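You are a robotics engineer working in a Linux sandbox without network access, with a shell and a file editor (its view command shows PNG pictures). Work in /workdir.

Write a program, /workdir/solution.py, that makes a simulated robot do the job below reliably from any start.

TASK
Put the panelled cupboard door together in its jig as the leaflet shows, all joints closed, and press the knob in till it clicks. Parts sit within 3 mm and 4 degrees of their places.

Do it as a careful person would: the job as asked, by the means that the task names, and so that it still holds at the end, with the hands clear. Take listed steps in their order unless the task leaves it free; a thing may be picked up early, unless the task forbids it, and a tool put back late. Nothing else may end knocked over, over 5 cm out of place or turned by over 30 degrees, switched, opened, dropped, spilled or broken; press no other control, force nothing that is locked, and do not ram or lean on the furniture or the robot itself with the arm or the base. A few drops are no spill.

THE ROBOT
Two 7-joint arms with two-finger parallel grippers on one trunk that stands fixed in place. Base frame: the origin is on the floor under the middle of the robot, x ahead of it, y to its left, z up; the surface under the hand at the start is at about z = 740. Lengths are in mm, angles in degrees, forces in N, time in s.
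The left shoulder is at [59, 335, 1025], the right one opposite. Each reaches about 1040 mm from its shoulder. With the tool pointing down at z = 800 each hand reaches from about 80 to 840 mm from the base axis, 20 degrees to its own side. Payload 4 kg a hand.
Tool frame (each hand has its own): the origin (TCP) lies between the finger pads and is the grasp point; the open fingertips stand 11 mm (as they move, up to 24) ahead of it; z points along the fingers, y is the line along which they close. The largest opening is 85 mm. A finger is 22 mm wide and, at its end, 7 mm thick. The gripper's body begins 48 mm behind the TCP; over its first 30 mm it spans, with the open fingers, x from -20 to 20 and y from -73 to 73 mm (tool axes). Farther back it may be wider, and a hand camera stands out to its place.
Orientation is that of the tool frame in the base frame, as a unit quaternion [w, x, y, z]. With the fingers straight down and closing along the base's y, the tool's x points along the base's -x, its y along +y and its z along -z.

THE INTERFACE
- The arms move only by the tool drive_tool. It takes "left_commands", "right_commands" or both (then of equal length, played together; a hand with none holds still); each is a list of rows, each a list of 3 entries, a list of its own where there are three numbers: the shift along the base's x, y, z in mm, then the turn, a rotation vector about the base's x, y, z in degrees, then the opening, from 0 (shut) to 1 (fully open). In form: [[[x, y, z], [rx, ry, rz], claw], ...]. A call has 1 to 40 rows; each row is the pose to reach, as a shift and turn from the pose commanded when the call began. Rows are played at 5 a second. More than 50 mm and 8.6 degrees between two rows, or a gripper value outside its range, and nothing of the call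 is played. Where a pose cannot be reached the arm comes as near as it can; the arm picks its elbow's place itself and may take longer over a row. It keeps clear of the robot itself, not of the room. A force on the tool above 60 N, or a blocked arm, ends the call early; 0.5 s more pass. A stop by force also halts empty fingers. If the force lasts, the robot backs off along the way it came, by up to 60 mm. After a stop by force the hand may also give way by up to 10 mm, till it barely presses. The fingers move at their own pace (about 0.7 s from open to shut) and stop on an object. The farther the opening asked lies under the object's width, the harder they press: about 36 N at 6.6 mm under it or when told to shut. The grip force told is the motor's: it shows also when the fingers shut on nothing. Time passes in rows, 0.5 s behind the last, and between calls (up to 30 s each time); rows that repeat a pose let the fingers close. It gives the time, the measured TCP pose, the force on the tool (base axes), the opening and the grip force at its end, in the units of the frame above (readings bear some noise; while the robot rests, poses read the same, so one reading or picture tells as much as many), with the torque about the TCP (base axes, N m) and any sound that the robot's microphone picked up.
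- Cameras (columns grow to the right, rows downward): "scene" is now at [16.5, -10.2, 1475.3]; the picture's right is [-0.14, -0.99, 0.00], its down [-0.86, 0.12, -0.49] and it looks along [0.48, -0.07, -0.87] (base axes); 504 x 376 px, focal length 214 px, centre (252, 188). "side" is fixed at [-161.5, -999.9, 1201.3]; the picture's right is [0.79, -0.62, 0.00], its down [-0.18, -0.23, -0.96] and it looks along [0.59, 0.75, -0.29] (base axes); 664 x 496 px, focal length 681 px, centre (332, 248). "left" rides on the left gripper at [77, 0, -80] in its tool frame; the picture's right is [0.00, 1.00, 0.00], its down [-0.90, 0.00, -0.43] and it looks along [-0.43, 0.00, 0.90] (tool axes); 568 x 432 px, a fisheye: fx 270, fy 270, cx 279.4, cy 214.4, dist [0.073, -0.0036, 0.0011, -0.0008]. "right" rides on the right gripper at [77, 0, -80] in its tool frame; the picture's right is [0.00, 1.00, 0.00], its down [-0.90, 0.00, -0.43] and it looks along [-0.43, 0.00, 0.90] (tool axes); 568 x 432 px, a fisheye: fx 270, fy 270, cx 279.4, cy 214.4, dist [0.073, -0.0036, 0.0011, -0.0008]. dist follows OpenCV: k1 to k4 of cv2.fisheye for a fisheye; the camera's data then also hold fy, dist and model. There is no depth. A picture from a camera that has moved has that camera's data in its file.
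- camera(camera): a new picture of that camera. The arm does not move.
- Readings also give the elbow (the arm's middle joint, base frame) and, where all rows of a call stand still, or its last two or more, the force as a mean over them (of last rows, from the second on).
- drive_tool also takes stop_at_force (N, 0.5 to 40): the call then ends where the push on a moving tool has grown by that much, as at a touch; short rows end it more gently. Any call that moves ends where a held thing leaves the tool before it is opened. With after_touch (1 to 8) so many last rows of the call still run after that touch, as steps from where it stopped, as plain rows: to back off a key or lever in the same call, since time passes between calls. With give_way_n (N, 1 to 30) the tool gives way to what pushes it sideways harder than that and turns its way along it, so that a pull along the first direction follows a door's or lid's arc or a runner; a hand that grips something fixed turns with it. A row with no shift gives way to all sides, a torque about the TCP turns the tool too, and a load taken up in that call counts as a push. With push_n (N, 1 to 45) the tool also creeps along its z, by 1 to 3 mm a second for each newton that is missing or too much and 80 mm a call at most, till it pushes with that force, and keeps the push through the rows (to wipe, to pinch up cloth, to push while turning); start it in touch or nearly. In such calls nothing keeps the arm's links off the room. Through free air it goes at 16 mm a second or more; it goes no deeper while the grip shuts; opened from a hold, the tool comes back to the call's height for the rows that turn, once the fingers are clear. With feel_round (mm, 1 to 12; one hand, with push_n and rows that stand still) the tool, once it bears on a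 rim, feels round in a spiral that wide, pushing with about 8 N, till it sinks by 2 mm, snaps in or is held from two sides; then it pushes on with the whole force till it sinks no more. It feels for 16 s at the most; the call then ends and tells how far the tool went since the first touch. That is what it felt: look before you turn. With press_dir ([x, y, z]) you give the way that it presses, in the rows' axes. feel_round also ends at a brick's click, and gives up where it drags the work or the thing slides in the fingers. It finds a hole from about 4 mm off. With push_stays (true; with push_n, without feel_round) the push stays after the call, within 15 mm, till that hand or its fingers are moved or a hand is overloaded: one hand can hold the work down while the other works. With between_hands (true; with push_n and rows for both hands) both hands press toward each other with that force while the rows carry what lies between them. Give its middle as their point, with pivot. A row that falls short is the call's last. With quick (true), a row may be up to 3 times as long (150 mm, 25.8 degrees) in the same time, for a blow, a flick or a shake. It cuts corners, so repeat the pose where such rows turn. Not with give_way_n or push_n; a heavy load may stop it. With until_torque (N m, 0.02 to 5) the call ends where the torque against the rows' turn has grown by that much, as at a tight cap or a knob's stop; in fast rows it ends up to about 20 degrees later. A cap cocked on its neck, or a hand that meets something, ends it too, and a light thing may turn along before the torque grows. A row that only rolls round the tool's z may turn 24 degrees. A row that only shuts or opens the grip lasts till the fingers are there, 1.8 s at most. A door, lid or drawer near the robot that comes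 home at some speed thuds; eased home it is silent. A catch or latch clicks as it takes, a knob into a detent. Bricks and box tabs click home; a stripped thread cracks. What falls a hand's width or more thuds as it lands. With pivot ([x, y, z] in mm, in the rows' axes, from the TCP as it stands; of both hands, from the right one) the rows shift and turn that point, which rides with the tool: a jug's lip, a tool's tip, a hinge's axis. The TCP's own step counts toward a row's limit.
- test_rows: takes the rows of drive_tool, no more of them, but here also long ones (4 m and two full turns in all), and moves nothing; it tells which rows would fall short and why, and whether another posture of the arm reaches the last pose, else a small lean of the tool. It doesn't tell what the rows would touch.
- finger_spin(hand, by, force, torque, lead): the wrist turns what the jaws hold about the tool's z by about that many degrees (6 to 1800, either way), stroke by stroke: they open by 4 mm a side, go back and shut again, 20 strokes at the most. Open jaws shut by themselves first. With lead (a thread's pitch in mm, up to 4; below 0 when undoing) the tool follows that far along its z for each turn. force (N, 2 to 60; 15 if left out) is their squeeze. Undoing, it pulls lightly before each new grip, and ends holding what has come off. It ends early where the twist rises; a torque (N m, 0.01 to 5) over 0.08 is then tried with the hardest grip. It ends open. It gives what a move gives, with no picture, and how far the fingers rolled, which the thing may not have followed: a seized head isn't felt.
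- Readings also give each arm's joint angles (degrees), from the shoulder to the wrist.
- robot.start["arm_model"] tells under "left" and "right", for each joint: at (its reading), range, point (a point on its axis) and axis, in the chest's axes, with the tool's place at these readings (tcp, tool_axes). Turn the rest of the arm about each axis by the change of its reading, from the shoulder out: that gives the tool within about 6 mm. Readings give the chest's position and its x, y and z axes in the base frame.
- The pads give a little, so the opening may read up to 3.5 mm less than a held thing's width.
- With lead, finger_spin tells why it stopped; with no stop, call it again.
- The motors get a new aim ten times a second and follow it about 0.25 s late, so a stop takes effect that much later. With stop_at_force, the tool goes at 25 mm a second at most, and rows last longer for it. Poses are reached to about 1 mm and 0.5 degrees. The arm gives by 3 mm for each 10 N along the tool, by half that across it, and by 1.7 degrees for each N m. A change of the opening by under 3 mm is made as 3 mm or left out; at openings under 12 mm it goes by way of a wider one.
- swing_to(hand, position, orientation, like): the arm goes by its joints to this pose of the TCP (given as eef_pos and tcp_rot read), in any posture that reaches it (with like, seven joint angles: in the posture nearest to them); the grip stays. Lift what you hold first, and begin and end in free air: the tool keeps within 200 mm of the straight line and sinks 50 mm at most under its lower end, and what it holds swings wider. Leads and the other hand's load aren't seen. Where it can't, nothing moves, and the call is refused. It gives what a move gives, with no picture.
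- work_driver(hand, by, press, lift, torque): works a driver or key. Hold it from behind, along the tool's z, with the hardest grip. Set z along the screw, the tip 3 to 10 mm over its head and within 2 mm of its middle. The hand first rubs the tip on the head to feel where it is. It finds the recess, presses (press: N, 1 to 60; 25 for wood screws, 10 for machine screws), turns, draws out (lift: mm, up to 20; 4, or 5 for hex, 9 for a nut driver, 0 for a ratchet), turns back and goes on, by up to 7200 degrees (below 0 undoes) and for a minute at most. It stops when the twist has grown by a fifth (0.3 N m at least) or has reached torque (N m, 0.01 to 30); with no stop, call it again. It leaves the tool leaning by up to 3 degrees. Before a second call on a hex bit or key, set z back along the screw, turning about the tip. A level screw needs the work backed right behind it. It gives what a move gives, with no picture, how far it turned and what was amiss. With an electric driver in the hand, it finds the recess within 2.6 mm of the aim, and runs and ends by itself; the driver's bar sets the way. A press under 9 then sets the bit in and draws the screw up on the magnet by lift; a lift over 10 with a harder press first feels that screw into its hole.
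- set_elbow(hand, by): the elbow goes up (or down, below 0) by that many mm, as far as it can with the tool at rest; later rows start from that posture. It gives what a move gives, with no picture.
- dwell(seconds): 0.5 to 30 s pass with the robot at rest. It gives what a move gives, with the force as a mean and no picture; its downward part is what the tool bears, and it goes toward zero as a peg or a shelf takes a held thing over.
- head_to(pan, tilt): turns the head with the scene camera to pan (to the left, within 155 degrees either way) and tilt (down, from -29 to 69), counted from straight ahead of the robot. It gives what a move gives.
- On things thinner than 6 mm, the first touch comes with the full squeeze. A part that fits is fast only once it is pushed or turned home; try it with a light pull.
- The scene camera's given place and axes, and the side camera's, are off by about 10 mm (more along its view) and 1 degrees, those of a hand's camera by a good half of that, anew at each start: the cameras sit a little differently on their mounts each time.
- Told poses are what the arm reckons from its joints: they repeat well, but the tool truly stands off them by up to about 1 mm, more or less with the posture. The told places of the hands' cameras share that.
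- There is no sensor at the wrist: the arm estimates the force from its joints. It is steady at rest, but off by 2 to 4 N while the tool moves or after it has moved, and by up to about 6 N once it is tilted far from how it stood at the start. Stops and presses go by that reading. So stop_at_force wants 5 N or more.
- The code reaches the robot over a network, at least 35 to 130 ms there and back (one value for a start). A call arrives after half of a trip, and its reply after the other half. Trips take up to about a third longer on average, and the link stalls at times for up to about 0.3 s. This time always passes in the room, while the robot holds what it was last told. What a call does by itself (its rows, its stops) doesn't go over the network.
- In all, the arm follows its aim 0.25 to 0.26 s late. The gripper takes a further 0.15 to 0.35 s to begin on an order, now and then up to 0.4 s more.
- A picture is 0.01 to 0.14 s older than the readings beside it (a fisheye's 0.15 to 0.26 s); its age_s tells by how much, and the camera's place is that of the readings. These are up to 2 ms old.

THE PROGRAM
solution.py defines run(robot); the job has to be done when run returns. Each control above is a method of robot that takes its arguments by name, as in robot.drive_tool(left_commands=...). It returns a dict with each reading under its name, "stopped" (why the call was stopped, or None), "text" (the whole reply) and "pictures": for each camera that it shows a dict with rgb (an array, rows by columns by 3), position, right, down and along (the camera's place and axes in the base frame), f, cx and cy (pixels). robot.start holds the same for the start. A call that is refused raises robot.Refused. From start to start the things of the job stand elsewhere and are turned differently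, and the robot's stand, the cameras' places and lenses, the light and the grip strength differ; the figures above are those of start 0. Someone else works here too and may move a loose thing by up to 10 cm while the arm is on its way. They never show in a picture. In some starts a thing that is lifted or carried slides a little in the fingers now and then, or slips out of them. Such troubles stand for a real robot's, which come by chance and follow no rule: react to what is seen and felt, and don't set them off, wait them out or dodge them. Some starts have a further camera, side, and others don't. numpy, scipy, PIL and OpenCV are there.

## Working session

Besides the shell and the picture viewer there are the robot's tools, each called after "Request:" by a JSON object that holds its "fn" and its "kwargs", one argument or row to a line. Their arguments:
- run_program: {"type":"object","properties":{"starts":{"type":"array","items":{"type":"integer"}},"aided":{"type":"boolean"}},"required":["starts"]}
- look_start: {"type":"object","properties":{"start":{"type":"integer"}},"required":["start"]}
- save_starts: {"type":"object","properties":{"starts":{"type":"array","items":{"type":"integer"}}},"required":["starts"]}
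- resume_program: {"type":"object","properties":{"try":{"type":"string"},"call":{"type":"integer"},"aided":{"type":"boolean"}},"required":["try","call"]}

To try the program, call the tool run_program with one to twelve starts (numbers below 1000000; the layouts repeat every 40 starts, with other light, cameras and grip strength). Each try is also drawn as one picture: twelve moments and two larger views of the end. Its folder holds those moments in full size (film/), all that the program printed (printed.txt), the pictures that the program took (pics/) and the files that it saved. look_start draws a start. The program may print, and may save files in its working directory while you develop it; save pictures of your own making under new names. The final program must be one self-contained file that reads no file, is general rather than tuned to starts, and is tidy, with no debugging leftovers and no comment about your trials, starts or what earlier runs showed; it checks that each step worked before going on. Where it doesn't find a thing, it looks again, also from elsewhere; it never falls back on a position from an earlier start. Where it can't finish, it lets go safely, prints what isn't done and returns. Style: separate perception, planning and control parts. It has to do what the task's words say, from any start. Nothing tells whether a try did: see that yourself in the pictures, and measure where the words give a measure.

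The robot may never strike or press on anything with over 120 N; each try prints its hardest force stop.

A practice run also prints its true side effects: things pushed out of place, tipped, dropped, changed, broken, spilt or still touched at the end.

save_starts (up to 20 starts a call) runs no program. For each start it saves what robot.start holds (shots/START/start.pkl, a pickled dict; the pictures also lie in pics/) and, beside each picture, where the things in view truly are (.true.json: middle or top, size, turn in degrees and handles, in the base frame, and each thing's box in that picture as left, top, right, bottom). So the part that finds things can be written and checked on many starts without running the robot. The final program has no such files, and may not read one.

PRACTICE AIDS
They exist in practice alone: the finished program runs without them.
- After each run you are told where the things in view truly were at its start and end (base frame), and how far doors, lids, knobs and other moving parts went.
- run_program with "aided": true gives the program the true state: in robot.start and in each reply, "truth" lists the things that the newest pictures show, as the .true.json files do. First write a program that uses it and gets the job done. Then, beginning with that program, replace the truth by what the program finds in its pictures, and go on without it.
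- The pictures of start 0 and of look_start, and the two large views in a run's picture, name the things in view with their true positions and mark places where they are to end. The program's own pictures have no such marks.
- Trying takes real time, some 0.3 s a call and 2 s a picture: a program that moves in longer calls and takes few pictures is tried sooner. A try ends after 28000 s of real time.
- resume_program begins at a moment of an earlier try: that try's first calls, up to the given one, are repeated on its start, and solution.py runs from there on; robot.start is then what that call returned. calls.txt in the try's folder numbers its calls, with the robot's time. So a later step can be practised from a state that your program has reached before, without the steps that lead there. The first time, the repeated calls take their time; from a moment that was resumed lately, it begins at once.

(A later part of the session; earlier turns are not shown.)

```bash
cd /workdir; cat src/p2_perception.py
```

```text
# =============================================================================
# Perception
# =============================================================================

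class Lens:
    """What is learnt about one hand camera: how it sits on its mount, and its colour cast."""

    def __init__(self):
        self.mount = np.zeros(6)
        self.gains = np.ones(3, np.float32)


class View:
    """One picture of a hand camera, with the hands that stood in it."""

    def __init__(self, picture, lens, hands):
        self.lens, self.hands = lens, hands
        self.raw = np.asarray(picture["rgb"])
        self.told = frame(picture["right"], picture["along"], picture["position"])
        self.focal = np.array([picture["f"], picture.get("fy", picture["f"])], float)
        self.centre = np.array([picture["cx"], picture["cy"]], float)
        self.dist = np.array(picture["dist"], float)
        self.offset = np.zeros(6)

    @property
    def T(self):
        return self.told @ twist(self.lens.mount) @ twist(self.offset)

    def colours(self, blur=0.6):
        return cv2.GaussianBlur(self.raw.astype(np.float32) * self.lens.gains, (0, 0), blur)

    def pixels(self, local):
        """Where points, given in the camera's frame, show in the fisheye picture."""
        radius = np.hypot(local[..., 0], local[..., 1]) + 1e-9
        angle = np.arctan2(radius, local[..., 2])
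        bent = angle * np.polyval(np.r_[self.dist[::-1], 1], np.minimum(angle, 1.4) ** 2)
        return self.centre + self.focal * local[..., :2] * (bent / radius)[..., None]

    def project(self, points):
        return self.pixels(apply(inv(self.T), points))

    def covers(self, pixels, border=5):
        height, width = self.raw.shape[:2]
        inside = (pixels > border).all(-1) & (pixels < (width - border, height - border)).all(-1)
        return inside & (np.linalg.norm((pixels - self.centre) / self.focal, axis=-1) < 1.12)

    def sees(self, points, bodies=(), own=None):
        """Which points are in the picture with neither a hand nor one of the bodies before them."""
        seen = self.covers(self.project(points))
        for body in list(self.hands) + list(bodies):
            margin = 2.5 if body.kind == "hand" else 0.0 if body is own else 0.4
            seen[seen] = ~hidden(points[seen], self.T[:3, 3], body, margin)
        return seen


def hidden(points, eye, body, margin):
    """Which points lie behind the body as seen from the eye."""
    to_body = inv(body.T)
    points, eye = apply(to_body, points), apply(to_body, eye)
    rays = points - eye
    nearest = eye + rays * np.clip(-(rays @ eye) / (rays * rays).sum(1), 0, 1)[:, None]
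    open_rays = np.flatnonzero(np.linalg.norm(nearest, axis=1) < body.shape.radius + 2 * margin)
    result = np.zeros(len(points), bool)
    for solid in body.shape.solids:
        if not len(open_rays):
            break
        behind = solid.hides(points[open_rays], eye, margin)
        result[open_rays[behind]] = True
        open_rays = open_rays[~behind]
    return result


def lookup(image, pixels):
    """The image's values at pixel places of any array shape."""
    flat = pixels.reshape(-1, 2).astype(np.float32)
    padded = np.pad(flat, ((0, -len(flat) % 1024), (0, 0))).reshape(-1, 1024, 2)
    values = cv2.remap(image, padded, None, cv2.INTER_LINEAR, borderMode=cv2.BORDER_REPLICATE)
    return values.reshape((-1,) + image.shape[2:])[:len(flat)].reshape(pixels.shape[:-1] + image.shape[2:])


def warmth(rgb):
    """0 on the grey bench, 1 on any wood."""
    return np.clip(((rgb[..., 0] - rgb[..., 2]) / (rgb.sum(-1) + 24) - 0.04) / 0.11, 0, 1)


def redness(rgb):
    """Hue of a warm colour: about 0.2 for yellow, 0.5 for oak and ash, 0.8 for walnut."""
    return (rgb[..., 0] - rgb[..., 1]) / np.maximum(rgb[..., 0] - rgb[..., 2], 6)


# ---- Fitting the models' edges to pictures ----------------------------------

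class Free:
    """Bodies that a fit may move as one, with their spread along and about a frame's axes."""

    def __init__(self, bodies, spread, axes=None):
        self.bodies = [bodies] if isinstance(bodies, Body) else list(bodies)
        self.axes = shift(self.bodies[0].position) if axes is None else axes
        self.spread = np.array(spread, float)
        self.starts = [body.T for body in self.bodies]
        self.value = np.zeros(6)
        self.match = self.proof = self.count = 0
        self.error = self.spread

    def set(self, value):
        self.value = value
        motion = self.axes @ twist(value) @ inv(self.axes)
        for body, start in zip(self.bodies, self.starts):
            body.T = motion @ start


def on_bench(place, yaw):
    """The spread of a thing that can only slide and turn on the bench."""
    return place, place, 0.01, 0.003, 0.003, yaw


class Edges:
    """The visible edge points of one body in one view, and how the picture changes across them."""

    STEP = 0.5

    def __init__(self, view, colours, body, scene, reach):
        shape, to_camera = body.shape, inv(view.T)
        sight = unit(apply(inv(body.T), view.T[:3, 3]) - shape.points)
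        facing = np.sort([(shape.left * sight).sum(1), (shape.right * sight).sum(1)], axis=0)
        outline = facing[0] < 0
        pick = np.flatnonzero((facing[1] > 0) & (outline | shape.creases & (facing[0] > 0.12)))
        outward = unit(shape.left + shape.right)
        probes = apply(body.T, shape.points[pick] + 0.15 * outward[pick])
        pick = pick[view.sees(probes, [b for b in scene if b is not body] + [body], body)]
        self.points, self.outline = apply(body.T, shape.points[pick]), outline[pick]
        self.local = apply(to_camera, self.points)
        self.rotation = to_camera[:3, :3]
        self.pixels = view.pixels(self.local)
        slope = np.stack([view.pixels(self.local + 0.1 * axis) - self.pixels for axis in np.eye(3)], -1) / 0.1
        turned_axes = (self.rotation @ body.T[:3, :3]).T
        tangents = np.einsum("nij,nj->ni", slope, shape.tangents[pick] @ turned_axes)
        self.weight = np.clip(np.linalg.norm(tangents, axis=1) / 1.2, 0.05, 1)
        tangents = unit(tangents)
        normals = tangents[:, ::-1] * (1, -1)
        away = np.einsum("nij,nj->ni", slope, outward[pick] @ turned_axes)
        self.normals = normals * np.where((normals * away).sum(1) < 0, -1, 1)[:, None]
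        self.gradient = np.einsum("ni,nij->nj", self.normals, slope)
        self.offsets = np.arange(-reach, reach + 0.01, self.STEP)
        self.strength = np.zeros((0, len(self.offsets)))
        if len(pick):
            self.measure(colours, tangents)

    def measure(self, colours, tangents):
        offsets = np.r_[self.offsets[0] - self.STEP, self.offsets, self.offsets[-1] + self.STEP]
        places = (self.pixels[:, None, None] + offsets[None, :, None, None] * self.normals[:, None, None]
                  + np.arange(-2, 3)[None, None, :, None] * tangents[:, None, None])
        rgb = lookup(colours, places).mean(2)
        grey, tint, warm = rgb.mean(-1), rgb[..., 0] - rgb[..., 2], warmth(rgb)
        change = np.hypot(grey[:, 2:] - grey[:, :-2], tint[:, 2:] - tint[:, :-2])
        self.strength = change / (ndimage.uniform_filter1d(grey, 9, axis=1)[:, 1:-1] + 25)
        self.leaves_wood = (warm[:, :-2] - warm[:, 2:]) * self.outline[:, None]

    def by_body(self, free):
        """Pixels that each point moves along its normal for each of the body's six freedoms."""
        gradient = self.gradient @ self.rotation @ free.axes[:3, :3]
        arm = apply(inv(free.axes), self.points) - free.value[:3]
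        return np.hstack([gradient, np.radians(np.cross(arm, gradient))])

    def by_camera(self):
        return -np.hstack([self.gradient, np.radians(np.cross(self.local, self.gradient))])

    def evidence(self):
        """How much each place along each normal looks like the edge that is sought."""
        return np.minimum(self.strength / 0.10, 1) + np.clip(self.leaves_wood / 0.25, -0.7, 1)

    def peaks(self):
        """Sub-pixel places and strengths of the edges along each normal."""
        before, here, after = self.strength[:, :-2], self.strength[:, 1:-1], self.strength[:, 2:]
        is_peak = (here > before) & (here >= after) & (here > 0.022) & (self.leaves_wood[:, 1:-1] > -0.12)
        places = self.offsets[1:-1] + self.STEP * 0.5 * (before - after) / np.minimum(before - 2 * here + after, -1e-9)
        return np.where(is_peak, places, 99.0), np.where(is_peak, np.minimum(here / 0.08, 1.5), 0.0)


def say(slopes, weights, spread):
    """Each edge point's share in fixing a pose; the few that alone fix some freedom count most."""
    scaled = slopes * spread
    leverage = weights * np.einsum("ni,ij,nj->n", scaled, np.linalg.inv(scaled.T @ (scaled * weights[:, None]) + np.eye(6)), scaled)
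    return 0.6 * leverage / (leverage.sum() + 1e-9) + 0.4 * weights / (weights.sum() + 1e-9)


def best_move(edge_sets, slopes, spread, reach):
    """Search widely for the motion that lays the most edge points on edges of the pictures."""
    slopes = np.concatenate(slopes)
    if len(slopes) < 8:
        return np.zeros(6)
    shares = say(slopes, np.concatenate([e.weight for e in edge_sets]), spread)
    drawn = np.searchsorted(np.cumsum(shares), np.linspace(0.001, 0.999, 500))
    evidence, slopes = np.concatenate([e.evidence() for e in edge_sets]).astype(np.float32)[drawn], slopes[drawn]
    rows, random = np.arange(len(slopes)), np.random.default_rng(0)
    best = np.zeros((1, 6))
    for scale, blur in ((1.0, 2.0), (0.4, 1.4), (0.16, 0.9), (0.06, 0.5)):
        soft = np.pad(ndimage.gaussian_filter1d(evidence, blur / Edges.STEP, axis=1), ((0, 0), (1, 1)))
        tried = np.repeat(best, 2400 // len(best), axis=0)
        tried = np.concatenate([best, tried + random.normal(size=tried.shape) * spread * scale])
        columns = np.clip(np.rint((tried @ slopes.T + reach) / Edges.STEP) + 1, 0, soft.shape[1] - 1)
        score = soft[rows, columns.astype(int)].mean(1) * (1 - 0.008 * ((tried / spread) ** 2).sum(1))
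        best = tried[np.argsort(-score)[:24]]
    return best[0]


def search(views, free, scene, reach=16, scale=1.0):
    """Bring a body from a rough pose near enough for a fit."""
    sets = [Edges(view, view.colours(), body, scene, reach) for view in views for body in free.bodies]
    sets = [e for e in sets if len(e.points)]
    if sets:
        free.set(free.value + best_move(sets, [e.by_body(free) for e in sets], free.spread * scale, reach))


def search_camera(view, bodies, scene, spread, reach=16):
    """Move a view's camera so that the bodies lie on their edges."""
    sets = [e for e in (Edges(view, view.colours(), body, scene, reach) for body in bodies) if len(e.points)]
    if sets:
        view.offset = view.offset + best_move(sets, [e.by_camera() for e in sets], np.array(spread), reach)


ARM_SPREAD = np.array([0.5, 0.5, 0.5, 0.12, 0.12, 0.12])
MOUNT_SPREAD = np.array([6.0, 6.0, 9.0, 1.0, 1.0, 1.0])


def fit(views, frees, scene, lenses=(), windows=(2.5, 1.5, 1.0)):
    """Adjust bodies, camera places and perhaps camera mounts till models and pictures agree.

    Each free body learns the number of its edge points, the share of them that found an edge
    (plainly as match, by their say as proof), and the likely error of its pose.
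    """
    spreads = np.concatenate([f.spread for f in frees] + [ARM_SPREAD] * len(views) + [MOUNT_SPREAD] * len(lenses))
    colours = [view.colours() for view in views]
    for window in windows:
        slopes, places, strengths, weights, owners, scales = [], [], [], [], [], []
        for v, view in enumerate(views):
            for f, free in enumerate(frees):
                for body in free.bodies:
                    edges = Edges(view, colours[v], body, scene, np.ceil(2 * window + 1))
                    if not len(edges.points):
                        continue
                    slope = np.zeros((len(edges.points), len(spreads) // 6, 6))
                    slope[:, f], slope[:, len(frees) + v] = edges.by_body(free), edges.by_camera()
                    if view.lens in lenses:
                        slope[:, len(frees) + len(views) + lenses.index(view.lens)] = edges.by_camera()
                    place, strength = edges.peaks()
                    slopes.append(slope.reshape(len(slope), -1))
                    places.append(place)
                    strengths.append(strength)
                    weights.append(edges.weight * np.where(edges.outline, 1.0, 0.5))
                    owners.append(np.full(len(slope), f))
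                    scales.append(np.linalg.norm(edges.gradient, axis=1))
        if not slopes:
            return
        slopes, places, strengths, weights, owners, scales = map(
            np.concatenate, (slopes, places, strengths, weights, owners, scales))
        values = np.concatenate([f.value for f in frees] + [v.offset for v in views] + [c.mount for c in lenses])
        change, rows = np.zeros(len(values)), np.arange(len(slopes))
        for width in window * np.array([1.0, 0.8, 0.6, 0.5, 0.4]):
            misses = places - (slopes @ change)[:, None]
            chosen = (strengths / (1 + (misses / width) ** 2) ** 2).argmax(1)
            miss = misses[rows, chosen]
            trust = weights * np.minimum(strengths[rows, chosen], 1) / (1 + (miss / width) ** 2) ** 2 / 0.6 ** 2
            stiffness = slopes.T @ (slopes * trust[:, None]) + np.diag(spreads ** -2)
            change += np.linalg.solve(stiffness, slopes.T @ (trust * miss) - (values + change) / spreads ** 2)
        values = (values + change).reshape(-1, 6)
        errors = np.sqrt(np.diag(np.linalg.inv(stiffness))).reshape(-1, 6)
        for f, free in enumerate(frees):
            free.set(values[f])
            mine = owners == f
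            free.count, free.error = int(mine.sum()), errors[f]
            found = (np.abs(miss) < np.maximum(0.9, 0.6 * scales))[mine]
            free.match = float(found @ weights[mine] / (weights[mine].sum() + 1e-9))
            free.proof = float(found @ say(slopes[mine, 6 * f:6 * f + 6], weights[mine], free.spread))
        for view, value in zip(views, values[len(frees):]):
            view.offset = value
        for lens, value in zip(lenses, values[len(frees) + len(views):]):
            lens.mount = value


def refit(views, free, others, scene, scale=1.0):
    """Fit a body from where it is thought to be, then after a wide search, which has to prove clearly better."""
    fit(views, [free] + others, scene)
    proof, value = free.proof, free.value
    search(views, free, scene, 24, scale)
    fit(views, [free] + others, scene)
    if free.proof < proof + 0.04:
        free.set(value)
        fit(views, [free] + others, scene, windows=(1.5, 1.0))


# ---- Finding things on the bench ---------------------------------------------

CELL = 2.0
MAP_X, MAP_Y = np.arange(230, 1010, CELL), np.arange(-680, 640, CELL)


def level_points(height):
    xs, ys = np.meshgrid(MAP_X, MAP_Y, indexing="ij")
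< truncated lines 302-361 >
...ell]), T))
        best[footprint(T, rectangles, apart)] = 0
    return found


def footprint(T, rectangles, margin):
    """The map's cells within a margin of rectangles that lie at this pose."""
    local = apply(inv(T), level_points(T[2, 3]))
    return np.any([(np.abs(local[..., 0] - np.mean(xs)) < np.ptp(xs) / 2 + margin)
                   & (np.abs(local[..., 1] - np.mean(ys)) < np.ptp(ys) / 2 + margin) for xs, ys in rectangles], 0)


def outline(shape, first=0):
    return [((low[0], high[0]), (low[1], high[1])) for low, high in shape.boxes[first:]]


def find_jig(views):
    """A rough pose of the jig from views whose cameras are not yet calibrated."""
    layers = [level_colours(view, BENCH + JIG_TOP - 4) for view in views]
    wood = sum(warmth(rgb) * seen for rgb, seen in layers) / np.maximum(sum(seen for _, seen in layers), 1)
    found = best_matches(wood.astype(np.float32), outline(SHAPES["jig"], 1), np.arange(-24, 25, 3.0), rim=20, least=0.3)
    return Body("jig", shift(Z * BENCH) @ found[0][1]) if found else None


def calibrate(views, jig, lenses):
    """Learn the cameras' mounts and the jig's pose from views of the jig from many sides."""
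    free = Free(jig, on_bench(8, 2))
    for spread in ([6, 6, 8, 0.7, 0.7, 1.5], [2, 2, 3, 0.3, 0.3, 0.5]):
        for view in views:
            search_camera(view, [jig], [jig], spread)
        fit(views, [free], [jig], lenses, (2.5,))
        for view in views:
            view.offset = np.zeros(6)
    fit(views, [free], [jig], lenses)
    return free.match


FLAT = on_bench(3, 2.5)
RACKED = (1, 3, 0.1, 0.1, 1.2, 0.6)
SURE = 0.6


def nearest_views(views, body, things, count=6):
    """The views that show most of a body, and largest."""
    others = [thing for thing in things if thing is not body]
    points = apply(body.T, body.shape.skin[::len(body.shape.skin) // 24 + 1])
    worth = [view.sees(points, others).mean() / np.linalg.norm(view.T[:3, 3] - body.position) for view in views]
    return [views[k] for k in np.argsort(worth)[::-1][:count] if worth[k] > 0]


def locate(views, body, things, spread, axes=None, reach=16):
    """Fit a body to the views from a rough pose; gives the share of its edges that were found."""
    views = nearest_views(views, body, things)
    free = Free(body, spread, axes)
    if reach:
        search(views, free, things, reach)
    fit(views, [free], things)
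    return free.match if free.count > 20 else 0.0


def looseness(part):
    """How far a part may be from where it was last seen, by the way it rests."""
    if part.kind == "knob":
        return 2, 2, 0.3, 2, 2, 5
    if np.abs(part.T[2, :3]).max() < 0.999:
        return (2,) * 6
    return RACKED if part.kind == "panel" and abs(part.T[2, 2]) < 0.5 else FLAT


def likeliest(views, guesses, things, least=SURE):
    """Of several (body, spread, handicap) guesses, the body that fits best, if any does."""
    scored = [(locate(views, body, things, spread), handicap, body) for body, spread, handicap in guesses]
    scored = [(match - handicap, body) for match, handicap, body in scored if match > least]
    return max(scored, key=lambda pair: pair[0])[1] if scored else None


def find_furniture(views, scene):
    """Find the shelf behind the jig and the rack beside it."""
    shelf = Body("shelf", scene.jig.T @ shift((210, 30, 0)))
    locate(views, shelf, [scene.jig], on_bench(10, 1))
    scene.furniture = [shelf]
    level = Slice(views, BENCH + RACK_TOP - 4)
    guesses = best_matches(level.oak, outline(SHAPES["rack"])[:1], np.arange(-20, 21, 5.0), count=3, least=0.3)
    for _, T in guesses:
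        rack = Body("rack", shift(Z * BENCH) @ T)
        if locate(views, rack, scene.standing() + racked_panels(rack), on_bench(5, 2.5)) > SURE:
            scene.rack = rack
            return


def racked_panels(rack):
    return [Body("panel", rack.T @ frame(-Y, -X, (x, 0, RACK_FLOOR + PANEL_HEIGHT / 2))) for x in span(RACK_PITCH / 2)]


def bar_guesses(kind, T):
    """A bar whose outline is at T lies flat, or stands on its edge."""
    return [(Body(kind, shift(Z * (BENCH + THICKNESS / 2)) @ T), FLAT, 0.0),
            (Body(kind, shift(Z * (BENCH + WIDTH / 2)) @ T @ turn(X, 90)), FLAT, 0.05)]


def find_bars(views, image, kind, count, things):
    """Up to so many stiles or rails on a map of wood; what is found is wiped off the map."""
    found, shape = [], outline(SHAPES[kind])
    for _, T in best_matches(image, shape, np.arange(0, 180, 3.0), count + 2, apart=8, least=0.45):
        if len(found) == count:
            break
        bar = likeliest(views, bar_guesses(kind, T), things + found, 0.78)
        if bar:
            found.append(bar)
            image[footprint(bar.T if abs(bar.T[2, 2]) > 0.7 else T, shape, 5)] = 0
    return found


KNOB_LYING = shift(Z * (BENCH + 14)) @ turn(Y, 14)


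def knob_guesses(place):
    """A knob whose blot is at this place has its pin to some side, on the bench or on a ledge, or stands on its head."""
    centre = shift(np.r_[place[:2], 0])
    guesses = [(Body("knob", centre @ turn(Z, yaw) @ shift(-5 * X) @ KNOB_LYING @ turn(Y, -rise)), (3, 3, 1.5, 7, 7, 16), rise / 600)
               for yaw in range(0, 360, 45) for rise in (0, 28)]
    return guesses + [(Body("knob", centre @ shift(Z * (BENCH - HEAD_BACK)) @ turn(Y, -90)), (3, 3, 1, 3, 3, 1), 0.0)]


def blots(mask, least, most=np.inf):
    """The map's cells of each connected patch whose area lies between the bounds."""
    labels, count = ndimage.label(ndimage.binary_opening(mask))
    patches = [labels == k + 1 for k in range(count)]
    return sorted((p for p in patches if least < p.sum() * CELL ** 2 < most), key=np.sum, reverse=True)


def knob_places(level, unexplained):
    patches = blots((level.warm > 0.35) & unexplained, 160, 1500)
    patches = [p for p in patches if level.walnut[p].mean() > 0.5 * level.warm[p].mean()]
    return [level_points(BENCH + 12)[patch].mean(0) for patch in patches]


def unexplained(scene, margin):
    """The part of the map, before the shelf's back, that no known thing covers."""
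    free = np.broadcast_to((MAP_X < scene.jig.position[0] + 260)[:, None], (len(MAP_X), len(MAP_Y))).copy()
    for body in scene.things():
        for low, high in body.shape.boxes[body.kind == "jig":]:
            corners = apply(body.T, list(itertools.product(*zip(low, high))))
            if corners[:, 2].min() < BENCH + 30:
                free &= ~footprint(*floor_rectangle(corners), margin)
    return free


def floor_rectangle(points):
    """The smallest rectangle on the floor under the points, as a pose and an outline."""
    centre, size, angle = cv2.minAreaRect(points[:, :2].astype(np.float32))
    return shift((*centre, 0)) @ turn(Z, angle), [(span(size[0] / 2), span(size[1] / 2))]


def find_clutter(level, scene):
    """Boxes round everything coloured on the bench that is not a known thing."""
    clutter = []
    for patch in blots((level.warm > 0.4) & unexplained(scene, 9), 300):
        T, [(xs, ys)] = floor_rectangle(level_points(0)[patch])
        solids = [block(span(xs[1] + 1), span(ys[1] + 1), (0, 24))]
        if min(xs[1], ys[1]) > 40:
            solids.append(block(span(xs[1] - 12), span(ys[1] - 12), (0, 48)))
        clutter.append(Body("clutter", shift(Z * BENCH) @ T, Shape(solids, has_edges=False)))
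    return clutter


# ---- Finding a part that lies anyhow -----------------------------------------

VOXEL = 3.0


def edge_distances(rgb):
    """For each pixel, how many pixels away the nearest edge is."""
    scale = 1000 / 8 / (cv2.blur(rgb.mean(-1), (5, 5))[..., None] + 25)
    dx, dy = ((cv2.Sobel(rgb, -1, *order) * scale).astype(np.int16) for order in ((1, 0), (0, 1)))
    return cv2.distanceTransform(255 - cv2.Canny(dx, dy, 14, 28, L2gradient=True), cv2.DIST_L2, 5)


class Volume:
    """The space over the bench about a place: where all views leave room for wood, and where they show edges."""

    def __init__(self, views, place, radius, things, dark):
        counts = 3 * np.ceil(np.array([2 * radius, 2 * radius, 190]) / VOXEL / 3).astype(int)
        self.corner = np.r_[place[:2] - radius, BENCH - 1.5 * VOXEL]
        points = self.corner + VOXEL * np.moveaxis(np.indices(counts), 0, -1)
        witnesses, denials, edges = np.zeros((3, *counts), np.float32)
        for view in views:
            coarse, pixels, rgb = points[1::3, 1::3, 1::3], view.project(points), view.colours(0.9)
            seen = view.sees(coarse.reshape(-1, 3)).reshape(coarse.shape[:3])
            seen = ndimage.binary_erosion(seen, border_value=1)
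            seen[seen] = view.sees(coarse[seen] + Z * VOXEL, things)
            seen = seen.repeat(3, 0).repeat(3, 1).repeat(3, 2)
            wood = warmth(rgb) * np.clip((redness(rgb) - 0.56) / 0.06, 0, 1) if dark else warmth(rgb)
            size = np.linalg.norm(points - view.T[:3, 3], axis=-1) / view.focal[0]
            witnesses += seen
            denials += seen * np.clip(1 - 2 * lookup(cv2.dilate(wood, None), pixels), 0, 1)
            edges += seen * np.exp(-(lookup(edge_distances(rgb), pixels) * size / 2.2) ** 2)
        depth = np.min([outside(points, body) for body in things] + [points[..., 2] - BENCH], 0)
        self.room = np.where(depth < -1, -1, np.where(witnesses > 1, np.exp(-denials), 0.4)).astype(np.float32)
        self.fresh = (depth > 3) * (witnesses > 1) * ndimage.maximum_filter(self.room, 2)
        self.edges = self.fresh * (edges / (witnesses + 1)) ** 2

    def read(self, field, rotations, places, points):
        """The mean of a field over the points of a body, for each of many poses."""
        cells = (rotations @ points.T + (places - self.corner)[..., None]) / VOXEL
        return ndimage.map_coordinates(field, cells.transpose(1, 0, 2), order=1).mean(1)

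    def poses(self, shape, count=8):
        """The poses at which a shape lies best in the wood and on the edges, as (score, pose)."""
        random = np.random.default_rng(0)
        rims = shape.points[random.permutation(len(shape.points))[:70]]
        inner = random.uniform(*np.percentile(shape.skin, (0, 100), axis=0), (3000, 3))
        inner = inner[np.any([solid.holds(inner) for solid in shape.solids], 0)][:40]
        weights = (self.fresh * ndimage.gaussian_filter(self.edges, 5)).ravel().astype(float) + 1e-12
        cells = random.choice(len(weights), 200000, p=weights / weights.sum())
        places = self.corner + VOXEL * np.column_stack(np.unravel_index(cells, self.room.shape))
        rotations = Rotation.random(len(cells), random).as_matrix()
        scores = self.read(self.room, rotations, places, inner[:16])
        for blur, step, kept in ((2.0, 8.0, 2500), (1.0, 4.0, 800), (0.4, 1.5, 250)):
            edges = ndimage.gaussian_filter(self.edges, blur) * (1 + blur) ** 1.5

            def score(rotations, places):
                return self.read(edges, rotations, places, rims) + 0.5 * self.read(self.room, rotations, places, inner)

            best = np.argsort(-scores)[:kept]
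            rotations, places = rotations[best], places[best]
            scores = score(rotations, places)
            for _ in range(40):
                steps = random.normal(size=(kept, 6)) * step * random.uniform(0.1, 1, (kept, 1))
                tried = Rotation.from_rotvec(steps[:, 3:] * 1.6 / shape.radius).as_matrix() @ rotations, places + steps[:, :3]
                new = score(*tried)
                better = new > scores
                rotations[better], places[better], scores[better] = tried[0][better], tried[1][better], new[better]
        found = []
        for k in np.argsort(-scores):
            T = pose(rotations[k], places[k])
            if len(found) < count and all(outside(apply(T, rims), Body("part", other, shape)).max() > 5 for _, other in found):
                found.append((float(scores[k]), T))
        return found


def outside(points, body):
    """How far the points lie outside a body's boxes; below zero they are within."""
    local = apply(inv(body.T), points)
    return np.min([np.maximum(low - local, local - high).max(-1) for low, high in body.shape.boxes], 0)


def find_stray(views, kind, place, things, fixtures):
    """A part of this kind near a place, however it lies or leans; None if none is made out."""
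    shape = SHAPES[kind]
    views = nearest_views(views, Body(kind, shift(np.r_[place[:2], BENCH + 40])), things, 12)
    guesses = Volume(views, place, shape.radius + 85, things + fixtures, kind == "knob").poses(shape)
    return likeliest(views, [(Body(kind, T), (1.5, 1.5, 1.5) + (150 / shape.radius,) * 3, -score) for score, T in guesses], things)


# ---- Telling the parts apart -------------------------------------------------

def edge_face(bar, side, across):
    """Points on one of a bar's two long edges: stations along it by the given places across it."""
    reach = bar.shape.boxes[0, 1, 0] - 8
    grid = np.broadcast_arrays(np.linspace(-reach, reach, 24)[:, None], side * (WIDTH / 2 + 0.1), np.array(across)[None])
    return apply(bar.T, np.stack(grid, -1))


def groove_sign(views, bar, side, things):
    """Whether an edge is grooved (1) or plain (-1); 0 where no view shows it well enough."""
    across = np.arange(-8, 8.1, 0.5)
    points, votes = edge_face(bar, side, across), []
    for view in views:
        pixels = view.project(points)
        along, over = unit(np.gradient(pixels[:, 16], axis=0)), pixels[:, -1] - pixels[:, 0]
        tall = np.abs(over[:, 0] * along[:, 1] - over[:, 1] * along[:, 0])
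        good = (tall > 12) & view.sees(points[:, ::8].reshape(-1, 3), things, bar).reshape(len(points), -1).all(1)
        if good.sum() >= 6:
            shade = np.log(lookup(view.colours(0.4), pixels[good]).mean((0, 2)) + 6)
            votes.append((tall[good].mean(), groove_depth(across, shade)))
    if not votes:
        return 0
    depth = max(votes)[1]
    return 1 if depth > 0.3 else -1 if depth < 0.12 else 0


def groove_depth(across, shade):
    """How much darker the middle of an edge gets than the line between its lips."""
    lips = [shade[np.abs(across - place) <= 1].mean() for place in (-6, 6)]
    return float((np.interp(across, (-6, 6), lips) - shade)[np.abs(across) <= 3.5].max())


def hole_sign(views, stile, things):
    """Whether the stile, if it lies so, shows its hole (1), plainly does not (-1), or that is unseen (0)."""
    angles = np.radians(np.arange(0, 360, 45))
    circle = np.column_stack([np.cos(angles), np.sin(angles), 0 * angles])
    points = apply(stile.T, HOLE_PLACE + 0.2 * Z + np.concatenate([1.2 * circle, 7.5 * circle]))
    shades = []
    for view in views:
        sight = view.T[:3, 3] - points.mean(0)
        if unit(sight) @ stile.T[:3, 2] > 0.5 and np.linalg.norm(sight) < 400 and view.sees(points, things, stile).all():
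            grey = lookup(view.colours(0.4), view.project(points)).mean(1)
            shades.append(grey[:8].mean() / np.median(grey[8:]))
    return 0 if not shades else 1 if np.median(shades) < 0.75 else -1
```

```bash
cd /workdir; sed -n 298,365p src/p2_perception.py
```

```text
def level_points(height):
    xs, ys = np.meshgrid(MAP_X, MAP_Y, indexing="ij")
    return np.stack([xs, ys, np.full(xs.shape, float(height))], -1)


def level_colours(view, height, bodies=()):
    """The picture laid on a level plane, and where it shows that plane."""
    points = level_points(height)
    coarse = points[::4, ::4]
    seen = view.sees(coarse.reshape(-1, 3), bodies).reshape(coarse.shape[:2])
    seen = ndimage.binary_erosion(seen, border_value=1).repeat(4, 0).repeat(4, 1)[:len(MAP_X), :len(MAP_Y)]
    steep = np.linalg.norm(points[..., :2] - view.T[:2, 3], axis=-1) < 1.9 * (view.T[2, 3] - height)
    return lookup(view.colours(0.8), view.project(points)), seen & steep


def balance(lens, views):
    """Set a camera's gains so that the bench, which fills most of its pictures, comes out grey."""
    samples = []
    for view in views:
        rgb, seen = level_colours(view, BENCH)
        samples.append(rgb[seen & (np.abs(MAP_Y) < 330) & (np.abs(MAP_X - 600) < 220)[:, None]])
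    samples = np.concatenate(samples)
    cast = np.median(samples / (samples.mean(1, keepdims=True) + 1), axis=0)
    lens.gains = (lens.gains * cast.mean() / cast).astype(np.float32)


class Slice:
    """What all views agree on at one height: wood shows only where it truly fills that level."""

    def __init__(self, views, height, bodies=()):
        layers = [level_colours(view, height, bodies) for view in views]
        rgb, seen = (np.array(part) for part in zip(*layers))
        self.seen = seen.any(0)
        warm = np.where(seen, warmth(rgb), 2.0)
        self.warm = np.where(self.seen, warm.min(0), 0).astype(np.float32)
        self.rgb = (rgb * seen[..., None]).sum(0) / np.maximum(seen.sum(0), 1)[..., None]
        hue = redness(self.rgb)
        self.oak = (self.warm * np.clip((0.20 - np.abs(hue - 0.46)) / 0.05, 0, 1)).astype(np.float32)
        self.walnut = (self.warm * np.clip((hue - 0.58) / 0.05, 0, 1)).astype(np.float32)


def stencil(rectangles, rim, yaw):
    """A kernel that scores 1 where the rectangles (xs, ys) are filled and their rim is empty."""
    size = int((max(np.hypot(np.abs(xs).max(), np.abs(ys).max()) for xs, ys in rectangles) + rim) / CELL) + 2
    grid = np.stack(np.meshgrid(*[np.arange(-size, size + 1) * CELL] * 2, indexing="ij"), -1)
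    local = grid @ turn(Z, yaw)[:2, :2]
    beyond = np.min([np.maximum(np.abs(local[..., 0] - np.mean(xs)) - np.ptp(xs) / 2,
                                np.abs(local[..., 1] - np.mean(ys)) - np.ptp(ys) / 2) for xs, ys in rectangles], 0)
    inner = np.clip(-beyond / CELL, 0, 1)
    outer = np.clip(beyond / CELL - 0.5, 0, 1) * (beyond < rim)
    return (inner / inner.sum() - outer / outer.sum()).astype(np.float32)


def best_matches(image, rectangles, yaws, count=1, rim=12.0, apart=25.0, least=0.4):
    """The places on a map that fit an outline best, as (score, pose on the floor)."""
    scores = np.array([cv2.filter2D(image, -1, stencil(rectangles, rim, yaw), borderType=cv2.BORDER_CONSTANT)
                       for yaw in yaws])
    best, found, places = scores.max(0), [], level_points(0)
    while len(found) < count and best.max() > least:
        cell = np.unravel_index(best.argmax(), best.shape)
        T = shift(places[cell]) @ turn(Z, yaws[scores[(slice(None), *cell)].argmax()])
        found.append((float(best[cell]), T))
        best[footprint(T, rectangles, apart)] = 0
    return found
```

```bash
cd /workdir; sed -n 1,430p src/p3_planning.py
```

```text
# =============================================================================
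# Planning
# =============================================================================

# ---- What an arm reaches -----------------------------------------------------

LEFT, RIGHT = 1, -1
SHOULDER = np.array([60.0, 335.0, 1025.0])
UPPER_ARM, FOREARM, WRIST_TO_TCP = 420.8, 314.4, 309.4
REACH = 731.0
JOINT_LIMITS = np.array([168, 120, 168, 141, 168, 113, 168])
BENT_WRIST = 14.0  # a swing cannot end with the wrist straighter than this
SWIVELS, BENDS = np.array(list(itertools.product(range(-40, 81, 15), (1, -1))), float).T


def shoulder(side):
    return SHOULDER * (1, side, 1)


def wrists(poses):
    return poses[..., :3, 3] - WRIST_TO_TCP * poses[..., :3, 2]


def signed_angle(a, b, axis):
    return np.degrees(np.arctan2((np.cross(a, b) * axis).sum(-1), (a * b).sum(-1)))


def postures(side, poses):
    """Joint angles for each pose, swivel of the elbow and bend of the wrist, and how far each wrist is out."""
    mirror = np.array([1.0, side, 1.0])
    along, across = (poses[:, None, :3, 2] * mirror), -side * poses[:, None, :3, 1] * mirror
    wrist = (wrists(poses) * mirror - SHOULDER)[:, None]
    reach, line = np.linalg.norm(wrist, axis=-1, keepdims=True), unit(wrist)
    foot = (UPPER_ARM ** 2 - FOREARM ** 2 + reach ** 2) / (2 * reach)
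    up, angles = unit(Z - line[..., 2:] * line), np.radians(SWIVELS)[:, None]
    elbow = foot * line + np.sqrt(np.maximum(UPPER_ARM ** 2 - foot ** 2, 1)) * (
        np.cos(angles) * up + np.sin(angles) * np.cross(up, line))
    upper, fore = unit(elbow), unit(wrist - elbow)
    second, fourth = unit(np.cross(Z, upper)), unit(np.cross(upper, fore))
    sixth = unit(np.cross(fore, along)) * BENDS[:, None]
    joints = [(Y, second, -Z), (Z, upper, second), (second, fourth, upper), (upper, fore, fourth),
              (fourth, sixth, fore), (fore, along, sixth), (sixth, across, along)]
    return np.stack([signed_angle(*joint) for joint in joints], -1), reach[:, 0, 0]


def excess(value, start, scale):
    return (np.maximum(value - start, 0) / scale) ** 2


def strains(side, poses):
    """How awkward each pose is in each posture; infinite where it is out of reach."""
    joints, reach = postures(side, poses)
    q = np.abs(joints)
    cost = (excess(reach, 690, 45)[:, None] + excess(q[..., 3], 125, 15) + excess(q[..., 5], 95, 20)
            + excess(q[..., [0, 2, 4]], 125, 40).sum(-1) + 0.6 * excess(-q[..., 5], -25, 20)
            + excess(q[..., 6], 145, 30) + 0.5 * ((SWIVELS - 20) / 50) ** 2)
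    wrist = wrists(poses)
    cost += (excess(-wrist[:, 0], -260, 45) * (side * wrist[:, 1] < 330) + excess(-side * wrist[:, 1], 0, 160))[:, None]
    return np.where((reach > REACH)[:, None] | (q > JOINT_LIMITS).any(-1), np.inf, cost), joints


def strain(side, poses):
    poses = np.asarray(poses)
    return strains(side, poses.reshape(-1, 4, 4))[0].min(1).reshape(poses.shape[:-2])


def wrist_flips(a, b):
    return a[..., 5] * b[..., 5] < 0


def best_postures(side, poses, now, laden=False, later=None):
    """Postures at the first pose from which the further ones are easily reached, the best first.

    A laden wrist is loath to bend the other way, now or when it carries its load to a later pose.
    """
    cost, joints = strains(side, np.asarray(poses))
    wraps = (np.abs(np.diff(joints, axis=0)) > 150).any((0, 2))
    first = joints[0]
    cost = cost.max(0) + 5 * wraps + np.linalg.norm(first - now, axis=1) / (200 if laden else 400)
    cost += 4 * laden * wrist_flips(first, now) + np.where(np.abs(first[:, 5]) < BENT_WRIST, np.inf, 0)
    if later is not None:
        effort, ends = strains(side, later[None])
        onward = effort + np.linalg.norm(ends - first[:, None], axis=-1) / 200 + 4 * wrist_flips(ends, first[:, None])
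        cost += np.minimum(onward.min(1), 20)
    return [first[k] for k in np.argsort(cost) if np.isfinite(cost[k])]


class Chain:
    """An arm's joint axes, as the robot tells them at the start."""

    def __init__(self, model, chest, tool):
        self.at, self.tool = np.array(model["at"], float), tool
        self.points = apply(chest, model["point"])
        self.axes = unit(np.array(model["axis"]) @ chest[:3, :3].T)

    def forward(self, joints):
        """The tool's poses and the elbow's places for rows of joint angles."""
        T = np.tile(np.eye(4), (len(joints), 1, 1))
        for k, (point, axis) in enumerate(zip(self.points, self.axes)):
            if k == 3:
                elbows = T[:, :3, :3] @ point + T[:, :3, 3]
            step = np.tile(np.eye(4), (len(joints), 1, 1))
            step[:, :3, :3] = Rotation.from_rotvec(np.outer(joints[:, k] - self.at[k], axis), degrees=True).as_matrix()
            step[:, :3, 3] = point - step[:, :3, :3] @ point
            T = T @ step
        return T @ self.tool, elbows


# ---- What a hand would meet --------------------------------------------------

class Boxes:
    """The boxes of some bodies, as arrays."""

    def __init__(self, bodies):
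        bodies = list(bodies)
        corners = [body.shape.boxes for body in bodies]
        self.centres = np.concatenate([apply(body.T, c.mean(1)) for body, c in zip(bodies, corners)])
        self.axes = np.concatenate([np.tile(body.T[:3, :3], (len(c), 1, 1)) for body, c in zip(bodies, corners)])
        self.halves = np.concatenate([(c[:, 1] - c[:, 0]) / 2 for c in corners])


def clearance(poses, carried, fixed, cap=25.0):
    """For each pose, the least gap (up to the cap) between the boxes it carries and the fixed ones."""
    poses = np.asarray(poses).reshape(-1, 4, 4)
    centres = np.einsum("pij,mj->pmi", poses[:, :3, :3], carried.centres) + poses[:, None, :3, 3]
    offsets = np.einsum("pmfi,fij->pmfj", centres[:, :, None] - fixed.centres, fixed.axes)
    rough = np.linalg.norm(np.maximum(np.abs(offsets) - fixed.halves, 0), axis=-1)
    p, m, f = np.nonzero(rough < cap + np.linalg.norm(carried.halves, axis=1)[:, None])
    own = (fixed.axes[f].transpose(0, 2, 1) @ poses[p, :3, :3] @ carried.axes[m]).transpose(0, 2, 1)
    other = np.broadcast_to(np.eye(3), own.shape)
    crossed = np.cross(own[:, :, None], other[:, None]).reshape(-1, 9, 3)
    axes = unit(np.concatenate([own, other, crossed], 1))
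    gaps = (np.abs(np.einsum("nai,ni->na", axes, offsets[p, m, f]))
            - np.einsum("nai,ni->na", np.abs(axes), fixed.halves[f])
            - np.einsum("nak,nk->na", np.abs(axes @ own.transpose(0, 2, 1)), carried.halves[m]))
    gaps[np.linalg.norm(axes, axis=-1) < 0.9] = -np.inf
    least = np.full(len(poses), cap)
    np.minimum.at(least, p, gaps.max(1))
    return least


@lru_cache(maxsize=None)
def hand_boxes(gap):
    return Boxes([Body("hand", np.eye(4), hand_shape(round(gap)))])


def part_boxes(part, T=np.eye(4)):
    return Boxes([part.at(T)])


def sweep(T, way, step=12.0):
    """The poses on a straight move from T by this vector, ends included."""
    count = int(np.linalg.norm(way) / step) + 2
    return between(T, shift(way) @ T, np.linspace(0, 1, count))


# ---- Ways through free air ---------------------------------------------------

FREE_AIR = 32.0
LEVERS = np.array([11.0, 12.0, 8.0, 9.0, 5.0, 6.0, 2.5])  # about how far a degree of each joint moves a load
TRUNK = [obstacle("robot", np.eye(4), (-200, 140), span(130), (0, 1560)),
         obstacle("robot", np.eye(4), (-200, 125), span(400), (0, 1060))]


def home(side):
    return shift((400, 480 * side, 1050)) @ turn(Z, 45 * side) @ DOWN


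def within_reach(side, T):
    """The pose, drawn in toward the shoulder on the level if it is too far."""
    arm = wrists(T) - shoulder(side)
    allowed = np.sqrt(max((REACH - 2) ** 2 - arm[2] ** 2, 100 ** 2))
    return shift(-arm * (1, 1, 0) * max(1 - allowed / np.linalg.norm(arm[:2]), 0)) @ T


def way_out(side, T, carried, fixed):
    """The end of a short, clear, straight move from T into free air; T itself if it is there already."""
    room = clearance(T, carried, fixed, FREE_AIR)[0]
    best = (room, T)
    for length, direction in itertools.product((25, 50, 80, 120), (Z, -T[:3, 2], -X, unit(Z - X), unit(Z + side * Y))):
        if best[0] >= FREE_AIR:
            break
        poses = sweep(T, direction * length, 8)
        rooms = clearance(poses, carried, fixed, FREE_AIR)
        if rooms.min() > min(room - 1.5, 12) and rooms[-1] > best[0] + 2 and np.isfinite(strain(side, poses[-1])):
            best = (rooms[-1], poses[-1])
    return best[1]


class Airway:
    """Finds ways in joint space for one arm and what it carries."""

    def __init__(self, chain, carried, fixed, laden, random):
        self.chain, self.carried, self.fixed, self.laden, self.random = chain, carried, fixed, laden, random
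        self.girth = 52.0

    def forearm_room(self, tools, elbows):
        wrist = wrists(tools)
        forearm = (wrist + np.linspace(0, 1, 5)[:, None, None] * (elbows - wrist)).reshape(-1, 3)
        offsets = np.einsum("pfi,fij->pfj", forearm[:, None] - self.fixed.centres, self.fixed.axes)
        return np.linalg.norm(np.maximum(np.abs(offsets) - self.fixed.halves, 0), axis=-1).min(1).reshape(5, -1).min(0)

    def clear(self, joints, margin):
        """Which postures leave the forearm free, and the hand as much room as margin(tool poses) asks."""
        tools, elbows = self.chain.forward(joints)
        return (self.forearm_room(tools, elbows) > self.girth) & (clearance(tools, self.carried, self.fixed, 20) >= margin(tools))

    def legs(self, a, b):
        """The postures from a to b; a laden wrist bends over to its other side with the other joints at rest."""
        if not (self.laden and wrist_flips(a, b)):
            return [a, b]
        crossing = np.tile(a + (b - a) * a[5] / (a[5] - b[5]), (2, 1))
        crossing[:, 5] = (BENT_WRIST + 1) * np.sign([a[5], b[5]])
        return [a, *crossing, b]

    def find(self, start, goal, brink, rounds):
        """Postures to pass, start and goal among them, or None.  With a brink, the tool keeps low and behind it."""
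        ends = self.chain.forward(np.array([start, goal]))[0]
        room = clearance(ends, self.carried, self.fixed)
        self.girth = min(self.girth, self.forearm_room(*self.chain.forward(start[None]))[0] - 3)

        def margin(tools):
            places = tools[:, :3, 3]
            away = np.linalg.norm(places[:, None] - ends[:, :3, 3], axis=-1)
            wanted = np.minimum((np.maximum(room - 4, np.minimum(room - 1, 2)) + 0.12 * away).min(1), 20)
            if brink is not None:
                wanted[places[:, 0] < min(brink, ends[:, 0, 3].min() - 12)] = np.inf
                wanted[places[:, 2] > max(BENCH + 280, ends[:, 2, 3].max() + 50)] = np.inf
            return wanted

        def joined(a, b):
            legs = self.legs(a, b)
            joints = np.concatenate([np.linspace(p, q, int(np.abs(q - p) @ LEVERS / 16) + 2) for p, q in zip(legs, legs[1:])])
            return self.clear(joints[::5], margin).all() and self.clear(joints, margin).all()

        stops = [] if joined(start, goal) else self.detour(start, goal, joined, margin, rounds)
        if stops is None:
            return None
        stops = [start, *stops, goal]
        return [start] + [q for a, b in zip(stops, stops[1:]) for q in self.legs(a, b)[1:]]

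    def scattered(self, centres, margin):
        """Clear postures about the given ones at which a swing may end."""
        scatter = self.random.normal(size=centres.shape) * (25, 20, 15, 25, 20, 25, 15)
        stops = centres + scatter * self.random.uniform(0.15, 1.3, (len(centres), 1))
        stops = stops[(np.abs(stops) < JOINT_LIMITS).all(1) & (stops[:, 3] > 15) & (np.abs(stops[:, 5]) > BENT_WRIST)]
        return stops[self.clear(stops, margin)] if len(stops) else stops

    def detour(self, start, goal, joined, margin, rounds):
        """Postures by way of which start and goal are joined, or None: one if that will do, else trees grow from both."""
        stops = self.scattered(np.linspace(start, goal, 1000), lambda tools: np.maximum(margin(tools), 20))
        lengths = np.linalg.norm((stops - start) * LEVERS, axis=1) + np.linalg.norm((goal - stops) * LEVERS, axis=1)
        lengths += 2000 * self.laden * (wrist_flips(stops, start) & wrist_flips(stops, goal))
        trees = [[start]], [[goal]]
        for stop in stops[np.argsort(lengths)[:90]]:
            links = [joined(end, stop) for end in (start, goal)]
            if all(links):
                return [stop]
            for tree in itertools.compress(trees, links):
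                tree.append(tree[0] + [stop])

        def gap(a, b):
            return np.linalg.norm((a - b) * LEVERS)

        for _ in range(rounds):
            small, large = sorted(trees, key=len)
            branch = small[self.random.integers(len(small))]
            for stop in self.scattered(np.tile(branch[-1], (12, 1)), margin)[:3]:
                if joined(branch[-1], stop):
                    small.append(branch + [stop])
                    for other in sorted(large, key=lambda other: gap(other[-1], stop))[:2]:
                        if joined(stop, other[-1]):
                            way = small[-1] + other[::-1]
                            return shortened(way if small is trees[0] else way[::-1], joined)[1:-1]
        return None

    def bulges(self, a, b):
        """Whether the tool strays too far from a straight line for one swing between these postures."""
        places = self.chain.forward(np.linspace(a, b, 13))[0][:, :3, 3]
        bulge = np.linalg.norm(places - np.linspace(places[0], places[-1], 13), axis=1).max()
        return bulge > 120 or places[:, 2].min() < places[[0, -1], 2].min() - 25


def shortened(way, joined):
    """The way without the stops that it can do without."""
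    if len(way) < 3:
        return way
    farthest = next((k for k in range(len(way) - 1, 1, -1) if joined(way[0], way[k])), 1)
    return way[:1] + shortened(way[farthest:], joined)


def halfway(a, b):
    """A posture about midway between two, at which a swing may end."""
    return max((a + share * (b - a) for share in (0.5, 0.4, 0.6, 0.3, 0.7)), key=lambda q: min(abs(q[5]), BENT_WRIST))


# ---- Where to look from ------------------------------------------------------

def sphere_points(count):
    k = np.arange(count) + 0.5
    z, angle = 1 - 2 * k / count, k * np.pi * (3 - np.sqrt(5))
    return np.column_stack([np.sqrt(1 - z * z) * np.cos(angle), np.sqrt(1 - z * z) * np.sin(angle), z])


SIGHT_LINES = sphere_points(400)
AIM = inv(CAMERA @ turn(X, 9))


def bearing(azimuth, elevation):
    """The direction toward an eye; at azimuth 0 it is on the robot's side, at 90 on the left."""
    a, e = np.radians([azimuth, elevation])
    return np.array([-np.cos(a) * np.cos(e), np.sin(a) * np.cos(e), np.sin(e)])


def survey_poses(side):
    """Tool poses from which a hand's camera looks down on its half of the bench."""
    stations = (((380, 370, 1110), 0), ((620, 330, 1080), -5), ((600, 60, 1075), -12), ((370, 90, 1110), 0))
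    return [shift(np.multiply(eye, (1, side, 1))) @ turn(Y, tilt) @ turn(Z, 25 * side) @ DOWN @ shift(-CAMERA[:3, 3])
            for eye, tilt in stations]


def calibration_poses(side, jig):
    """Tool poses that show the jig from several sides, with the camera rolled differently in each."""
    poses = []
    for azimuth, elevation, yaw in ((0, 58, 25), (55, 48, 65), (25, 38, 95), (5, 58, 125), (0, 82, 175)):
        line = bearing(azimuth * side, elevation)
        poses.append(frame(turn(Z, yaw * side)[:3, 1], -line, jig.position + 30 * Z + 250 * line) @ AIM)
    return poses


def viewpoints(side, now, points, toward, away, bodies, fixed, cone=40):
    """Tool poses whose camera sees the points from about this direction and distance, with their costs."""
    points = np.atleast_2d(points)
    focus = points.mean(0)
    lines = np.concatenate([[unit(toward)], SIGHT_LINES])
    angles = np.degrees(np.arccos(np.clip(lines @ unit(toward), -1, 1)))
    rolls = np.array([turn(Z, angle) for angle in range(0, 360, 20)])
    poses, costs = [], []
    for line, angle in zip(lines[angles < cone], angles[angles < cone]):
        blocked = np.any([hidden(points, focus + line * away, body, 0.0) for body in bodies], 0).mean()
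        for stretch in (1.0, 1.35):
            poses.append(frame(X + 0.01 * Y, -line, focus + line * away * stretch) @ rolls @ AIM)
            costs += [(angle / 22) ** 2 + 7 * blocked + 3 * (stretch - 1)] * len(rolls)
    poses = np.concatenate(poses)
    swing = Rotation.from_matrix(poses[:, :3, :3] @ now[:3, :3].T).magnitude()
    costs = np.array(costs) + 0.7 * strain(side, poses) + 0.25 * swing
    order = np.argsort(costs)[:np.isfinite(costs).sum()]
    found = []
    for first in range(0, len(order), 120):
        batch = order[first:first + 120]
        for k in batch[clearance(poses[batch], hand_boxes(FULL_GAP), fixed) > 18]:
            if all(distance(poses[k], T)[1] > 25 for _, T in found):
                found.append((costs[k], poses[k]))
        if len(found) >= 5:
            break
    return found[:5]


# ---- Grips -------------------------------------------------------------------

class Grip:
    """A place of the tool in a part's frame, the width it shuts on, and how little it is liked.

    A rough grip does not hold the part truly enough for a joint; it serves to lay it elsewhere.
    """

    def __init__(self, T, width, cost, rough=False):
        self.T, self.width, self.cost, self.rough = T, width, cost, rough


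HALF_TURNS = [np.eye(4), turn(X, 180), turn(Y, 180), turn(Z, 180)]
KNOB_ROLLS = [turn(X, angle) for angle in range(0, 360, 20)]
SYMMETRIES = {"plain stile": HALF_TURNS[::2], "drilled stile": HALF_TURNS[:1], "end rail": HALF_TURNS[::2],
              "middle rail": HALF_TURNS, "panel": HALF_TURNS, "knob": KNOB_ROLLS}


def pinch(tip, approach, closing, tilt, width):
    """The tool with its fingertips at a point, tilted from the approach about the line they close along."""
    along = turn(closing, tilt)[:3, :3] @ approach
    return frame(np.cross(closing, along), along, np.asarray(tip) - fingertip(width) * along)


def bar_grips(places, tilts, liked_tilt):
    """Grips across a bar's thickness from an edge, and across its width from a face, also leaning sideways."""
    for (place, cost), tilt in itertools.product(places, tilts):
        corner, slope = 11 * abs(np.sin(np.radians(tilt))), np.tan(np.radians(tilt))
        cost += 0.5 * ((abs(tilt) - liked_tilt) / 45) ** 2 + excess(abs(tilt), 45, 15)
        depth = WIDTH / 2 - 4 - corner
        yield Grip(pinch((place - slope * depth, -depth, 0), -Y, -Z, tilt, THICKNESS), THICKNESS, cost)
        depth = THICKNESS / 2 - 2.5 - corner
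        for lean in (0, -8, 8, -15, 15):
            width, tip = WIDTH + abs(lean) / 7, (place - slope * depth, 0, 0.45 * abs(lean) - depth)
            T = about(tip, turn(X, lean)) @ pinch(tip, -Z, Y, tilt, width)
            yield Grip(T, width, cost + abs(lean) / 5, lean != 0)


def panel_grips():
    """Grips on the faces from the upper edge or a side, and across the raised field from one face."""
    for place, tilt in itertools.product((0, -12, 12, -22, 22), range(-48, 49, 12)):
        T = pinch((place, PANEL_HEIGHT / 2 - 42, 0), -Y, Z, tilt, FIELD_THICKNESS)
        yield Grip(T, FIELD_THICKNESS, 0.5 * (tilt / 45) ** 2 + abs(place) / 60)
    for place, tilt in itertools.product((0, 28), (0, -24, 24)):
        T = pinch((PANEL_WIDTH / 2 - 40, place, 0), -X, Z, tilt, FIELD_THICKNESS)
        yield Grip(T, FIELD_THICKNESS, 1 + 0.5 * (tilt / 45) ** 2)
    for place, tilt in itertools.product((0, 20), (0, -20, 20)):
        tip = (0, place, PANEL_EDGE / 2 + 11 * abs(np.sin(np.radians(tilt))))
        yield Grip(pinch(tip, -Z, X, tilt, FIELD_WIDTH), FIELD_WIDTH, 4 + place / 20 + abs(tilt) / 5)


def knob_grips():
    """Grips across the head, and from end to end."""
    for angle, (depth, aside, cost) in itertools.product(range(0, 181, 15), ((8, 0, 0), (4.5, 0, 1.5), (4.5, -6, 2), (4.5, 6, 2))):
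        T = pinch(depth * turn(Y, angle)[:3, 0], X, Y, angle, 2 * HEAD_RADIUS) @ shift(aside * X)
        yield Grip(T, 2 * HEAD_RADIUS, cost + 0.5 * ((angle - 40) / 60) ** 2, depth < 8 or angle > 50)
    length = PIN_TIP - HEAD_BACK
    for droop, tilt in itertools.product((0, 12), (0, -20, 20)):
        tip = (0, 0, 11 * abs(np.sin(np.radians(tilt))) - 7.5)
        T = shift(X * (HEAD_BACK + length / 2)) @ turn(Y, -droop) @ pinch(tip, -Z, X, tilt, length)
        yield Grip(T, length, 3 + abs(tilt) / 20, True)


@lru_cache(maxsize=None)
def grips_of(kind):
    if kind == "knob":
        basic, copies = knob_grips(), KNOB_ROLLS[:1]
    elif kind == "panel":
        basic, copies = panel_grips(), HALF_TURNS
    elif kind.endswith("stile"):
```

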